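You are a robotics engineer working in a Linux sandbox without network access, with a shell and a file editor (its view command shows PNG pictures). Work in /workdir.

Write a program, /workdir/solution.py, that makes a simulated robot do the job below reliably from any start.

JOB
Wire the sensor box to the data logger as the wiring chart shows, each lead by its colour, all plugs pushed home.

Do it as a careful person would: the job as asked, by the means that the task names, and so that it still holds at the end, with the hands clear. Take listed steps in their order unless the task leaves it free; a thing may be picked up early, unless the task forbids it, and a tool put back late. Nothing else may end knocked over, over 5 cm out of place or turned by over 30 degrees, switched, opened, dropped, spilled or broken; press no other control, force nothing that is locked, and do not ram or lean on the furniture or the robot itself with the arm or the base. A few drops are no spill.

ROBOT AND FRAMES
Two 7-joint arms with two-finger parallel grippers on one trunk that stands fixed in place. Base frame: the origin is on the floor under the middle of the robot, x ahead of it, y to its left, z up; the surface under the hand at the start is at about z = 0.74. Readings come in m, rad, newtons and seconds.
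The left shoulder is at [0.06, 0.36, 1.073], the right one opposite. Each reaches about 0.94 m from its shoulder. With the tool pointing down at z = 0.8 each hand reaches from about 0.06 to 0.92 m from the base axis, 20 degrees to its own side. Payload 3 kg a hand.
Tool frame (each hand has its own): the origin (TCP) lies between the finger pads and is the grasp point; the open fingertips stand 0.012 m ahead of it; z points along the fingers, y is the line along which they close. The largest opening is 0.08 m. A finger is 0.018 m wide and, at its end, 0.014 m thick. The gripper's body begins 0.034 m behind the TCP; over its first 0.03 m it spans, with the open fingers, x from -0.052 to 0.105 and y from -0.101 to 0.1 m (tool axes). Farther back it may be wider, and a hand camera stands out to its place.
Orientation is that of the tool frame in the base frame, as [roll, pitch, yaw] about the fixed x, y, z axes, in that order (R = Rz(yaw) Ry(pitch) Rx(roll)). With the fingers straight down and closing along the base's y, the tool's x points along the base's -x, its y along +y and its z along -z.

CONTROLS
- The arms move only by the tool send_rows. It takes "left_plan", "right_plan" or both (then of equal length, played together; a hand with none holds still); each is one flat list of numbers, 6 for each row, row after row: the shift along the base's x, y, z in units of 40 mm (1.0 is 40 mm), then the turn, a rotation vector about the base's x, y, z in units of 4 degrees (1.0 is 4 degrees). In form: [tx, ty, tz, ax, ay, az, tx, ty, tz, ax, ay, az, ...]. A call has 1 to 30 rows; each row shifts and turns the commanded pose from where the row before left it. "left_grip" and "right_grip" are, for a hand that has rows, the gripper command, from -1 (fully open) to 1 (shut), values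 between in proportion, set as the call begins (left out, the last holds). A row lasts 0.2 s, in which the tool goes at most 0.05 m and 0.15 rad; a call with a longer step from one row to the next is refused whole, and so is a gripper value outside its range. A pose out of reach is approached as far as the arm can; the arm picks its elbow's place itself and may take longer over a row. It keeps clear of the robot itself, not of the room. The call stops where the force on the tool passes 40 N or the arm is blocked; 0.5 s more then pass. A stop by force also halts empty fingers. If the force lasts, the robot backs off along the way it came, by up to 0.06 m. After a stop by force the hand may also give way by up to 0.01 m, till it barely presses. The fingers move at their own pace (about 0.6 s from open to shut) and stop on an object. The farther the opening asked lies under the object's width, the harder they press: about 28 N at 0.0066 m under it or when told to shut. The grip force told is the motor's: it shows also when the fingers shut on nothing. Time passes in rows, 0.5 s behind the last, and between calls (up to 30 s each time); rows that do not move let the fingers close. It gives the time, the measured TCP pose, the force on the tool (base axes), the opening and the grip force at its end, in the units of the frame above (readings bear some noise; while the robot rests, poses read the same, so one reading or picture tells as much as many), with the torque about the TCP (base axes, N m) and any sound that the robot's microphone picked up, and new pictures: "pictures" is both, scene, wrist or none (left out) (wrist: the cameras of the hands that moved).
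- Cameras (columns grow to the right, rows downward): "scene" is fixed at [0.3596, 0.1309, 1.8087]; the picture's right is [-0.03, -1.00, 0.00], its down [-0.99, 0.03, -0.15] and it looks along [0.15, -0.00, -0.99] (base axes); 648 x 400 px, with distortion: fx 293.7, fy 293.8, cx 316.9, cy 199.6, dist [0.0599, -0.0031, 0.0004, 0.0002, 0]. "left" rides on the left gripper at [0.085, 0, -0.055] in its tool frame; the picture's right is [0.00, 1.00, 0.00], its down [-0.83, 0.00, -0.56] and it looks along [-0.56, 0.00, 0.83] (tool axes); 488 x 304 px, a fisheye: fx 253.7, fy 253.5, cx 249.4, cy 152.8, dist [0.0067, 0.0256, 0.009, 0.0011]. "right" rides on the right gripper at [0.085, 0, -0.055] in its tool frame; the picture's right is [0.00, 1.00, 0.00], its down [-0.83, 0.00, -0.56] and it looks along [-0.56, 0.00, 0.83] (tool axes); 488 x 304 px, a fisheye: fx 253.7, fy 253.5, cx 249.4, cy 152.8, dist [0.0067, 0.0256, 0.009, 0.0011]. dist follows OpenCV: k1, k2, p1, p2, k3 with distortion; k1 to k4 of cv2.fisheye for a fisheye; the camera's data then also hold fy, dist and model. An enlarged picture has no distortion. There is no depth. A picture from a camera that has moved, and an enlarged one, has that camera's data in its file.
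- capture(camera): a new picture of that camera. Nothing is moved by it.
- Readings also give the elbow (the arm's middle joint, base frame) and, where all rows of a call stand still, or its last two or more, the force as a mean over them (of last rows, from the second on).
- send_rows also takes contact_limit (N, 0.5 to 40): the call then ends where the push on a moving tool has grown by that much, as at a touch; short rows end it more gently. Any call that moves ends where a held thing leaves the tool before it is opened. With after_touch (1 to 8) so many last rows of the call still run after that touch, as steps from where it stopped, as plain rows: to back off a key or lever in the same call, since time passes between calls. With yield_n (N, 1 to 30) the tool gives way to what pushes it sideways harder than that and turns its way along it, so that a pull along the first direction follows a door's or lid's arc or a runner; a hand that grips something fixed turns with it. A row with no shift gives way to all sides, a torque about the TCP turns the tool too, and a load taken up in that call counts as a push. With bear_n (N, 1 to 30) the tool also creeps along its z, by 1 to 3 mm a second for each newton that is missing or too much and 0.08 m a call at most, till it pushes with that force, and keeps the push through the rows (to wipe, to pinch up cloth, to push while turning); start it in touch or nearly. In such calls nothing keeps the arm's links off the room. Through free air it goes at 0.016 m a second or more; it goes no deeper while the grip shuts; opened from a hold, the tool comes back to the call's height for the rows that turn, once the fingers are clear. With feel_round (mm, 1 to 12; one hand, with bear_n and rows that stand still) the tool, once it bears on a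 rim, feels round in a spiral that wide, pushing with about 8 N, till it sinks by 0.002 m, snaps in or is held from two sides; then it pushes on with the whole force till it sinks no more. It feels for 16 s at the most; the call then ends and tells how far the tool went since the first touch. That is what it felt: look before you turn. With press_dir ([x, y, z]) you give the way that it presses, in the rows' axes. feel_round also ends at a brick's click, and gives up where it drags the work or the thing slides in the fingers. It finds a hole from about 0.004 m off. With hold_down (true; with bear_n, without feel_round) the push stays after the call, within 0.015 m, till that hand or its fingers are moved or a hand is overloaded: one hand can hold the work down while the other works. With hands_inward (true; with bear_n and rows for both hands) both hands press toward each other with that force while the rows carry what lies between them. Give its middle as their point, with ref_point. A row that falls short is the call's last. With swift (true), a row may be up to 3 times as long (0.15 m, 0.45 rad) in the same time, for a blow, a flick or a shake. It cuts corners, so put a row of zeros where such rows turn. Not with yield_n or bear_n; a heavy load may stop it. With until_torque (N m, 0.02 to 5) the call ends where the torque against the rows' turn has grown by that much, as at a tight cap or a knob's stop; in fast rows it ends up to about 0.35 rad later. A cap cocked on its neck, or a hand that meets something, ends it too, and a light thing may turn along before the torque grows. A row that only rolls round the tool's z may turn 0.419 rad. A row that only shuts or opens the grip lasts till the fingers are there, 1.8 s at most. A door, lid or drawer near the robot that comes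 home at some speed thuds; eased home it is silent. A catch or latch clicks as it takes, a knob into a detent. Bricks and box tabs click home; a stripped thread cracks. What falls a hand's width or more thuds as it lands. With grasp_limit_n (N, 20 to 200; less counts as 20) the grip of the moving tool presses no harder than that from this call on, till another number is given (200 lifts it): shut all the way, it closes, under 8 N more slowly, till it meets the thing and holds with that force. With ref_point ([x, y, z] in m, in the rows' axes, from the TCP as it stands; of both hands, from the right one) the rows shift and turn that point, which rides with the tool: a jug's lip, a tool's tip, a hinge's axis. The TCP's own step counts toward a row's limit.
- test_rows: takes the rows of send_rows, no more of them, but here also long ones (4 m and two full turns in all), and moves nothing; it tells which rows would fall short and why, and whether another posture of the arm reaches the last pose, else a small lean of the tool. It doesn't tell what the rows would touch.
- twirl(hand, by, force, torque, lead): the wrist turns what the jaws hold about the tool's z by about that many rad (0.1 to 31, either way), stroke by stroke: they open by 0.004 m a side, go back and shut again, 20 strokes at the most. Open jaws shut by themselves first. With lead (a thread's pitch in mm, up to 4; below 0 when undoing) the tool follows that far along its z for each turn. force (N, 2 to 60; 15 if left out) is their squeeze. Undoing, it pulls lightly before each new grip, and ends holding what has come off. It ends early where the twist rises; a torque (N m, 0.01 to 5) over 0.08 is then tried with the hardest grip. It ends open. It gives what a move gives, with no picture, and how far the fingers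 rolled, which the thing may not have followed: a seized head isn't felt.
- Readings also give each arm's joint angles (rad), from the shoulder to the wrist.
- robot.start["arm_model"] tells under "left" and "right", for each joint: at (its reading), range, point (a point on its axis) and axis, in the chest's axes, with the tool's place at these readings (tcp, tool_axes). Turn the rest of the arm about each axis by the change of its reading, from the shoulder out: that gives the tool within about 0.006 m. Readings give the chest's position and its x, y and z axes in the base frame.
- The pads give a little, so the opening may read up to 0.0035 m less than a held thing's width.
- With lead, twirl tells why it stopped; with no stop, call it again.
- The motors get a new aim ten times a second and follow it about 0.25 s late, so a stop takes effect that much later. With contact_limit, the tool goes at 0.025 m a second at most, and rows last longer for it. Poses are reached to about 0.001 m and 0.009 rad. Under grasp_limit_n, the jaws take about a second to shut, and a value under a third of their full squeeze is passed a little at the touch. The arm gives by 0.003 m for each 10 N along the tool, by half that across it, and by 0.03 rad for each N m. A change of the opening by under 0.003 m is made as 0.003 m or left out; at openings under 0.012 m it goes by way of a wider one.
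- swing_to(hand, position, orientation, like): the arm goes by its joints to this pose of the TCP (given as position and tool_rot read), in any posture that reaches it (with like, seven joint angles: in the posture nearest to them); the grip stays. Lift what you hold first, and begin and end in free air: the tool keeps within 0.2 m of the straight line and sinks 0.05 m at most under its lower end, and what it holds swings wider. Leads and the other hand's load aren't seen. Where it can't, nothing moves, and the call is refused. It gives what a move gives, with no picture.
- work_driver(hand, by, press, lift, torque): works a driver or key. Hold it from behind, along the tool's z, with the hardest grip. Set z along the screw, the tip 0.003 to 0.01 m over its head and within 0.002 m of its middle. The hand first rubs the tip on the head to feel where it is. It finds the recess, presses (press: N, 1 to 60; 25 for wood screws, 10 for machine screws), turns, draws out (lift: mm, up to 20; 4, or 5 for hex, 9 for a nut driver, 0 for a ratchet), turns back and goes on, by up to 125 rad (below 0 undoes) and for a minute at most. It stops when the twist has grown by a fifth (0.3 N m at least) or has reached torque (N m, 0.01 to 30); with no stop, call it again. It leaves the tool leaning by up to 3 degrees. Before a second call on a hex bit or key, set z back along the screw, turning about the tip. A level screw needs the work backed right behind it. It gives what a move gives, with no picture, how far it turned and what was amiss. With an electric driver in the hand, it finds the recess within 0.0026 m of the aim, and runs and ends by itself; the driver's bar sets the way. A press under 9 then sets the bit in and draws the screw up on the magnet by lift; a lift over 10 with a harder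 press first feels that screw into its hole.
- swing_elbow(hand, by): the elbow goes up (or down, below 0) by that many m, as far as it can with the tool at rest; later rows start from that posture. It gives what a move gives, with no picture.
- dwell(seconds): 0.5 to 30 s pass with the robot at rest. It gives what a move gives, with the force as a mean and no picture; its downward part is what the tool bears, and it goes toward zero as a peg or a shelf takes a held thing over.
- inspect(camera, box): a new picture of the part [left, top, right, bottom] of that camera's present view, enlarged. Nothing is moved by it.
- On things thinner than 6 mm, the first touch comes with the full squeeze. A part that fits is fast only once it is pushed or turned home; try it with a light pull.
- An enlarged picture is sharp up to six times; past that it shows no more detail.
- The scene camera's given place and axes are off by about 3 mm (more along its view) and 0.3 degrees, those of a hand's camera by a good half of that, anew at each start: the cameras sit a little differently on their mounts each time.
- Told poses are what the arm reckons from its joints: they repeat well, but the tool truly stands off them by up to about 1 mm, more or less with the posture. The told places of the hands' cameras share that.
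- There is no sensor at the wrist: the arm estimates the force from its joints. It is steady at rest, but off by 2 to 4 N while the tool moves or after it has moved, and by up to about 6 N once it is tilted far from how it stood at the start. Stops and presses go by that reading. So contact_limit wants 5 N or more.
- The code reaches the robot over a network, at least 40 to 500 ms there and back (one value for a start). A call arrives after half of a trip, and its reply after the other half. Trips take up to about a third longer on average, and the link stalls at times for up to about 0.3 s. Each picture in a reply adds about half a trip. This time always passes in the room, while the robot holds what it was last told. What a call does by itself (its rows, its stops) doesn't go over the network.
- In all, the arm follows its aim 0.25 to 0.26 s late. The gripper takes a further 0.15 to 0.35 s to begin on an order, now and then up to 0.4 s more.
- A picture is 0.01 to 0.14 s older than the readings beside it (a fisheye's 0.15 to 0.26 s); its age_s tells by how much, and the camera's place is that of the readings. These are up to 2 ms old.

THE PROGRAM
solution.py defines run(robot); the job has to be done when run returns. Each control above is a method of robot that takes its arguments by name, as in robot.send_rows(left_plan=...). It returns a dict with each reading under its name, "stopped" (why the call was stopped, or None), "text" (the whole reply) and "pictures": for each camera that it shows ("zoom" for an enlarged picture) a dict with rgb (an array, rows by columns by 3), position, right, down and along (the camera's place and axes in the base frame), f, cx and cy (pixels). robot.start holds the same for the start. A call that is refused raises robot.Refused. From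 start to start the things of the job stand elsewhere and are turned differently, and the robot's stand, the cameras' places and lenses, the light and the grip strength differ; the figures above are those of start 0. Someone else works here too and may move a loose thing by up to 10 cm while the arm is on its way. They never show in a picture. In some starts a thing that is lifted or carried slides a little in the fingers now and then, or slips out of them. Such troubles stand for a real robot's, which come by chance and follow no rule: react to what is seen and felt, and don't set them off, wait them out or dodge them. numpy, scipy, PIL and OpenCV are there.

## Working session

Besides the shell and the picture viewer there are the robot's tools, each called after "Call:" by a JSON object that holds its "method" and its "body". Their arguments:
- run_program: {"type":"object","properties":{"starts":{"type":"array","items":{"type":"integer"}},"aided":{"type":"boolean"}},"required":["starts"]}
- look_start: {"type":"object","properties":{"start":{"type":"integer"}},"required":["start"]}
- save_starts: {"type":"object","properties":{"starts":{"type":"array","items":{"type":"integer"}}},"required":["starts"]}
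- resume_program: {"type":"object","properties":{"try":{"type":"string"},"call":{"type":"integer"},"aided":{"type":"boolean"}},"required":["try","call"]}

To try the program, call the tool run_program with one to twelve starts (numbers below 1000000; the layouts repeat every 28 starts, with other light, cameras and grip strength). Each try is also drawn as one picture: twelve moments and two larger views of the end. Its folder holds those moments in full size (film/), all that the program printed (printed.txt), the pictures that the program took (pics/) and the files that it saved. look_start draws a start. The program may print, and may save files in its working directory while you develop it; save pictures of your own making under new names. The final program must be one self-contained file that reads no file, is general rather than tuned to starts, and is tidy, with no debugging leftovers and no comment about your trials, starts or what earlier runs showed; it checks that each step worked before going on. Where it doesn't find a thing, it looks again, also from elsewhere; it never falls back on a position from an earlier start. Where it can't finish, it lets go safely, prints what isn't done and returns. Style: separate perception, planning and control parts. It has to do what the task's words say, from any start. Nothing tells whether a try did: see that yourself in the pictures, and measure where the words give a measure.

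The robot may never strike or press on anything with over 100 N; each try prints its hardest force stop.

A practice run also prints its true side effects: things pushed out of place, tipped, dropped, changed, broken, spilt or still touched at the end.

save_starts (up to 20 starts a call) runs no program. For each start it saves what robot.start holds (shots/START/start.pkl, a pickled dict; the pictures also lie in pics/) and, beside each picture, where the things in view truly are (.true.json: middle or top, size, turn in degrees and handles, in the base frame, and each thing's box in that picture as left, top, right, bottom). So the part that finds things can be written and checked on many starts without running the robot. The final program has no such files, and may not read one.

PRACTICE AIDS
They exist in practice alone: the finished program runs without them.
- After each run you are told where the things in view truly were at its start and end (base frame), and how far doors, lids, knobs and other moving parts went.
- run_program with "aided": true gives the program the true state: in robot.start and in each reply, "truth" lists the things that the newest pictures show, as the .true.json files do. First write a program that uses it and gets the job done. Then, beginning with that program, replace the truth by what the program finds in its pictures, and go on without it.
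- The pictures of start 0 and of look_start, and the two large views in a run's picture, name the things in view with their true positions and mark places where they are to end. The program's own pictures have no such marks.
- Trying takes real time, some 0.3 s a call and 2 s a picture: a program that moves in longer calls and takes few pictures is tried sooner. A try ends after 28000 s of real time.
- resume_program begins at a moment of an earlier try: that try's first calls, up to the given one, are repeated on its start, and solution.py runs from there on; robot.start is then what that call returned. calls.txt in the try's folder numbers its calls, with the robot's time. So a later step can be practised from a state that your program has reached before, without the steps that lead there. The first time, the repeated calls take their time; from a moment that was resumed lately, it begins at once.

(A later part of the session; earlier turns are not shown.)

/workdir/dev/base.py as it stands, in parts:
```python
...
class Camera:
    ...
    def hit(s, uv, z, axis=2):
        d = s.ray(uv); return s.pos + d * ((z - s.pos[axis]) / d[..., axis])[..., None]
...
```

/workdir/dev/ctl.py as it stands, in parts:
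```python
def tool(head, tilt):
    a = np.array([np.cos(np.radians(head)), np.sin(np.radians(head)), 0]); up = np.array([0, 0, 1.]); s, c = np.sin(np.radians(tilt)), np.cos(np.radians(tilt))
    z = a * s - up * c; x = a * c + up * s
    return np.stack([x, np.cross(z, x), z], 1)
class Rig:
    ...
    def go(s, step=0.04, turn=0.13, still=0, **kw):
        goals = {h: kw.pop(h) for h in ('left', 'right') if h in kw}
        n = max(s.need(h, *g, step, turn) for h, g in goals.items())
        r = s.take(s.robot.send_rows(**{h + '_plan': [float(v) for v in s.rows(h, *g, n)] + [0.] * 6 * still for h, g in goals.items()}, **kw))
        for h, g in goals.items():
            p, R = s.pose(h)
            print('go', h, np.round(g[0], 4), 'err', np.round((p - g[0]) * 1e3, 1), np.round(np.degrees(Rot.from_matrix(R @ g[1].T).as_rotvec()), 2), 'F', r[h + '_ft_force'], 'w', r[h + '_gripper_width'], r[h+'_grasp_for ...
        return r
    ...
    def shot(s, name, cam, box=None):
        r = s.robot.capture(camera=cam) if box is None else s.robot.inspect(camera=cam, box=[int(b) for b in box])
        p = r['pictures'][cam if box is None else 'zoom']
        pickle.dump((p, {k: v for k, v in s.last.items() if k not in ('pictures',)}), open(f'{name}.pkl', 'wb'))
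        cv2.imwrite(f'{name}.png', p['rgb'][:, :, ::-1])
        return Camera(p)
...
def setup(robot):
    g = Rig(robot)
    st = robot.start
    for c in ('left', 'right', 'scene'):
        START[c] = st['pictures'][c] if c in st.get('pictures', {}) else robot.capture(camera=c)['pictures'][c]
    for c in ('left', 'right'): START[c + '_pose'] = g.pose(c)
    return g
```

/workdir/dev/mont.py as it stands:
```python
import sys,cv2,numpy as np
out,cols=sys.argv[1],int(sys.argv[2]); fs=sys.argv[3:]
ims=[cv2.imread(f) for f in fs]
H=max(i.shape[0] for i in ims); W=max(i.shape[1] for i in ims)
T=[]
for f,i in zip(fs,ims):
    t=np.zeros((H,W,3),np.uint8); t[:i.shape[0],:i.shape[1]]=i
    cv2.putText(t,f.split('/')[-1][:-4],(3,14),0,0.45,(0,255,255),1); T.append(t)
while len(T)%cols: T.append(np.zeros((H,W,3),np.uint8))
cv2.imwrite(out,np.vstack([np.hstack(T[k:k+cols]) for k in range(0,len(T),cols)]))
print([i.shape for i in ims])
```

Call:
{"method": "resume_program", "body": {"try": "runs/005_start0", "call": 22}}

```text
start 0: the program ran to its end; ended at 50 s after 24 calls; force stops 1, the hardest at 40 N; side effects: none; picture: runs/006_start0/film.png
truly, at the start (base frame, m): red lead middle [0.472, 0.093, 0.743]; red plug middle [0.461, 0.352, 0.747], turned -91.0 degrees; red plug middle [0.483, -0.165, 0.747], turned -84.0 degrees; yellow lead middle [0.333, 0.119, 0.743]; yellow plug middle [0.328, 0.377, 0.747], turned -90.0 degrees; yellow plug middle [0.338, -0.14, 0.747], turned -85.0 degrees; white lead middle [0.423, 0.089, 0.743]; white plug middle [0.421, 0.347, 0.747], turned -70.0 degrees; white plug middle [0.425, -0.17, 0.747], turned -86.0 degrees; green lead middle [0.521, 0.035, 0.743]; green plug middle [0.51, 0.293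, 0.747], turned -74.0 degrees; green plug middle [0.532, -0.224, 0.747], turned -80.0 degrees; blue lead middle [0.37, 0.075, 0.743]; blue plug middle [0.366, 0.333, 0.747], turned -82.0 degrees; blue plug middle [0.374, -0.184, 0.747], turned -83.0 degrees; coil condenser middle [0.55, 0.473, 0.819], turned -180.0 degrees
truly, at the end (base frame, m): red lead middle [0.472, 0.093, 0.743]; red plug middle [0.461, 0.352, 0.747], turned -91.0 degrees; yellow lead middle [0.333, 0.119, 0.743]; yellow plug middle [0.328, 0.377, 0.747], turned -90.0 degrees; white lead middle [0.436, 0.078, 0.75]; white plug middle [0.581, 0.226, 0.78], turned 74.0 degrees; green lead middle [0.521, 0.035, 0.743]; green plug middle [0.51, 0.293, 0.747], turned -74.0 degrees; blue lead middle [0.369, 0.075, 0.743]; blue plug middle [0.366, 0.333, 0.747], turned -73.0 degrees; dropping funnel middle [0.43, 0.469, 0.808], turned -180.0 degrees; vacuum nozzle middle [0.49, 0.469, 0.788], turned -90.0 degrees; coil condenser middle [0.55, 0.473, 0.819], turned -180.0 degrees; funnel stopper middle [0.37, 0.469, 0.779], turned -90.0 degrees; thumb nut middle [0.535, 0.541, 0.748], turned -90.0 degrees; seal ring middle [0.395, 0.585, 0.746], turned -90.0 degrees
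r [0.2 0.2 0.1] [-0.27  0.03  0.23] F [-2.0, 3.8, -1.0] w 0.0133 28.0 q [ 0.07  0.46  0.12  2.26 -2.35  0.19 -0.65] None 30.2 
go left [0.552  0.225  0.7901] err [-0.9  0.3  0. ] [0.17 0.03 0.22] F [-6.1, 3.5, 1.4] w 0.0133 28.0 q [ 0.08  0.46  0.11  2.26 -2.34  0.19 -0.67] None 31.6 
go left [0.556  0.225  0.7901] err [-0.3  0.4 -0.2] [-0.17  0.09  0.01] F [-6.8, 4.0, 1.0] w 0.0133 28.0 q [ 0.07  0.48  0.11  2.24 -2.34  0.18 -0.67] None 33.3 
go left [0.56   0.225  0.7901] err [-2.3  0.3  0. ] [ 0.32  0.03 -0.32] F [-11.9, 4.3, 0.3] w 0.0133 28.0 q [ 0.08  0.48  0.1   2.24 -2.33  0.18 -0.69] None 35.0 
go left [0.564  0.225  0.7901] err [-1.4  0.3  0. ] [-0.03  0.14 -0.13] F [-16.5, 7.4, 0.5] w 0.0133 27.8 q [ 0.08  0.48  0.1   2.22 -2.32  0.17 -0.7 ] None 36.9 
go left [0.568  0.225  0.7901] err [-0.7  0.3  0. ] [-0.08  0.14 -0.05] F [-17.2, 7.5, 0.2] w 0.0133 27.7 q [ 0.08  0.49  0.09  2.21 -2.31  0.16 -0.71] None 38.6 ['heard: snap']
go left [0.572  0.225  0.7901] err [-3.4  0.5  0. ] [0.02 0.2  0.01] F [-24.4, 8.7, 2.5] w 0.0133 28.2 q [ 0.09  0.5   0.08  2.2  -2.3   0.16 -0.72] None 40.3 
go left [0.576  0.225  0.7901] err [-5.1  0.7 -0.3] [0.08 0.43 0.05] F [-4.3, 1.8, -0.6] w 0.0133 27.9 q [ 0.09  0.5   0.08  2.19 -2.28  0.15 -0.74] stopped in row 5 (left hand): the force on the tool passed its limit at 40 N (the readings are from after the stop); the commanded pose is now the measured one 42.0 ['stops so far: 1, the hardest at 40 N', 'stopped in row 5 (left hand): the force on the tool passed its limit at 40 N (the readings are from after the stop); the commanded pose is now the measured one']
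go left [0.5689 0.2257 0.7898] err [2. 0. 0.] [-0.   -0.11  0.  ] F [0.2, 0.8, -0.2] w 0.0133 27.9 q [ 0.09  0.5   0.08  2.2  -2.29  0.15 -0.73] None 43.5 ['stops so far: 1, the hardest at 40 N']
grip left 0.022 0.0224 0.1 [-1.6, 1.0, -0.1] [0.5699, 0.2256, 0.7895] None 45.0
go left [0.5289 0.2255 0.8235] err [-0.6 -0.2 -0. ] [-0.06 -0.11 -0.04] F [-1.0, -0.3, -1.7] w 0.0224 0.1 q [ 0.1   0.34  0.08  2.36 -2.27  0.15 -0.72] None 46.1 ['stops so far: 1, the hardest at 40 N']
go left [0.45 0.28 0.86] err [ 0.1  0.  -0.1] [ 0.03  0.29 -0.11] F [0.8, 0.9, -1.3] w 0.0224 0.1 q [-0.25  0.01  0.45  2.73 -0.01  0.41 -2.94] None 49.0 ['stops so far: 1, the hardest at 40 N']
go right [0.45 0.   0.86] err [-0.2  0.   0. ] [-0.28 -0.31  0.17] F [-0.7, 0.7, 0.2] w 0.0802 0.1 q [ 0.01  0.36  0.74  2.39  1.2   0.24 -2.06] None 49.0 ['stops so far: 1, the hardest at 40 N']
```

```bash
cd /workdir; d=runs/006_start0; head -5 $d/printed.txt | cut -c1-400; python3 dev/mont.py v/m.png 2 $d/{d1,d3,d4,d5}.png
```

```text
dict_keys(['stopped', 'text', 'clock', 'left_position', 'left_tool_rot', 'left_ft_force', 'left_wrist_torque', 'left_gripper_width', 'left_grasp_force', 'left_joint angles', 'left_elbow', 'right_position', 'right_tool_rot', 'right_ft_force', 'right_wrist_torque', 'right_gripper_width', 'right_grasp_force', 'right_joint angles', 'right_elbow', 'chest position', 'chest axes', '5.38 times; it has an 
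go left [0.536  0.225  0.7901] err [0.4 0.  0. ] [0.08 0.09 0.05] F [-1.7, 0.5, -0.4] w 0.0133 27.9 q [ 0.07  0.44  0.13  2.3  -2.37  0.21 -0.63] None 25.3 
go left [0.54   0.225  0.7901] err [-0.4  0.1 -0.3] [0.08 0.09 0.05] F [-1.2, 0.8, -0.6] w 0.0133 27.8 q [ 0.07  0.45  0.12  2.29 -2.36  0.2  -0.64] None 26.8 
go left [0.544  0.225  0.7901] err [-0.1  0.2 -0.1] [ 0.08  0.03 -0.35] F [-0.9, 1.7, 0.1] w 0.0133 28.3 q [ 0.07  0.45  0.12  2.28 -2.37  0.2  -0.65] None 28.5 
go left [0.548  0.225  0.7901] err [0.2 0.2 0.1] [-0.27  0.03  0.23] F [-2.0, 3.8, -1.0] w 0.0133 28.0 q [ 0.07  0.46  0.12  2.26 -2.35  0.19 -0.65] None 30.2 
[(488, 488, 3), (488, 488, 3), (488, 488, 3), (488, 488, 3)]
```

View /workdir/v/m.png

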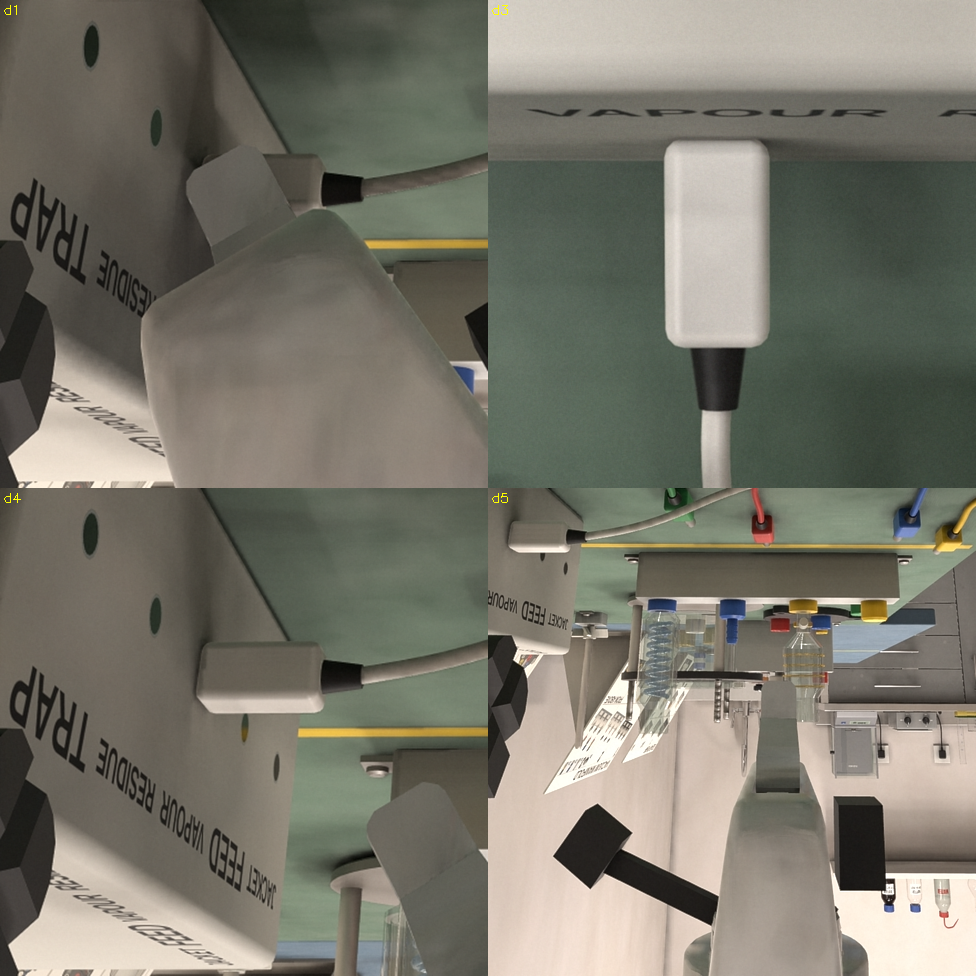

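```bash
cd /workdir; python3 - <<'E'
import sys; sys.path.insert(0,'dev')
from base import *
p,l=pickle.load(open('runs/006_start0/d5.pkl','rb')); c=Camera(p)
T=np.array(l['left_position'])
for n,uv,y in [('cam',(598,804),.28),('cam',(632,829),.28),('cam',(553,856),.28),('cam',(590,889),.28),('br',(716,893),.28),('br',(607,870),.28),('rear',(835,797),.27),('rear',(883,797),.27),('rear',(885,890),.27),('hand',(746,766),.18),('hand',(812,766),.18),('hand',(728,830),.18),('hand',(826,830),.18),('hand',(712,950),.185),('hand',(840,950),.185),('tip',(763,682),.255),('tip',(794,682),.255)]:
    q=c.hit([uv[0]-488,uv[1]-488],y,1)-T; print(n,'x %.3f z %.3f'%(q[0],-q[2]))
E
cat dev/base.py dev/ctl.py > solution.py; cat >> solution.py <<'E'
def run(robot):
    g = setup(robot)
    g.go(left=([0.42, 0.2, 1.06], tool(180, -10)), right=([0.42, -0.14, 1.06], tool(180, -10)))
    g.shot('a_left', 'left'); g.shot('a_right', 'right')
    g.go(left=([0.45, 0.24, 1.05], tool(90, 15)), right=([0.45, -0.18, 1.05], tool(-90, 15)))
    g.go(left=([0.45, 0.22, 1.05], tool(0, 30)), right=([0.45, -0.16, 1.05], tool(0, 30)))
    for h in ('left', 'right'):
        g.shot('b_' + h, h, [92, 0, 396, 304])
E
```

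```text
cam x 0.092 z -0.048
cam x 0.074 z -0.059
cam x 0.112 z -0.071
cam x 0.092 z -0.085
br x 0.030 z -0.086
br x 0.085 z -0.077
rear x -0.028 z -0.043
rear x -0.052 z -0.043
rear x -0.051 z -0.082
hand x 0.012 z -0.021
hand x -0.013 z -0.021
hand x 0.019 z -0.043
hand x -0.018 z -0.043
hand x 0.023 z -0.082
hand x -0.023 z -0.081
tip x 0.008 z 0.011
tip x -0.008 z 0.011
```

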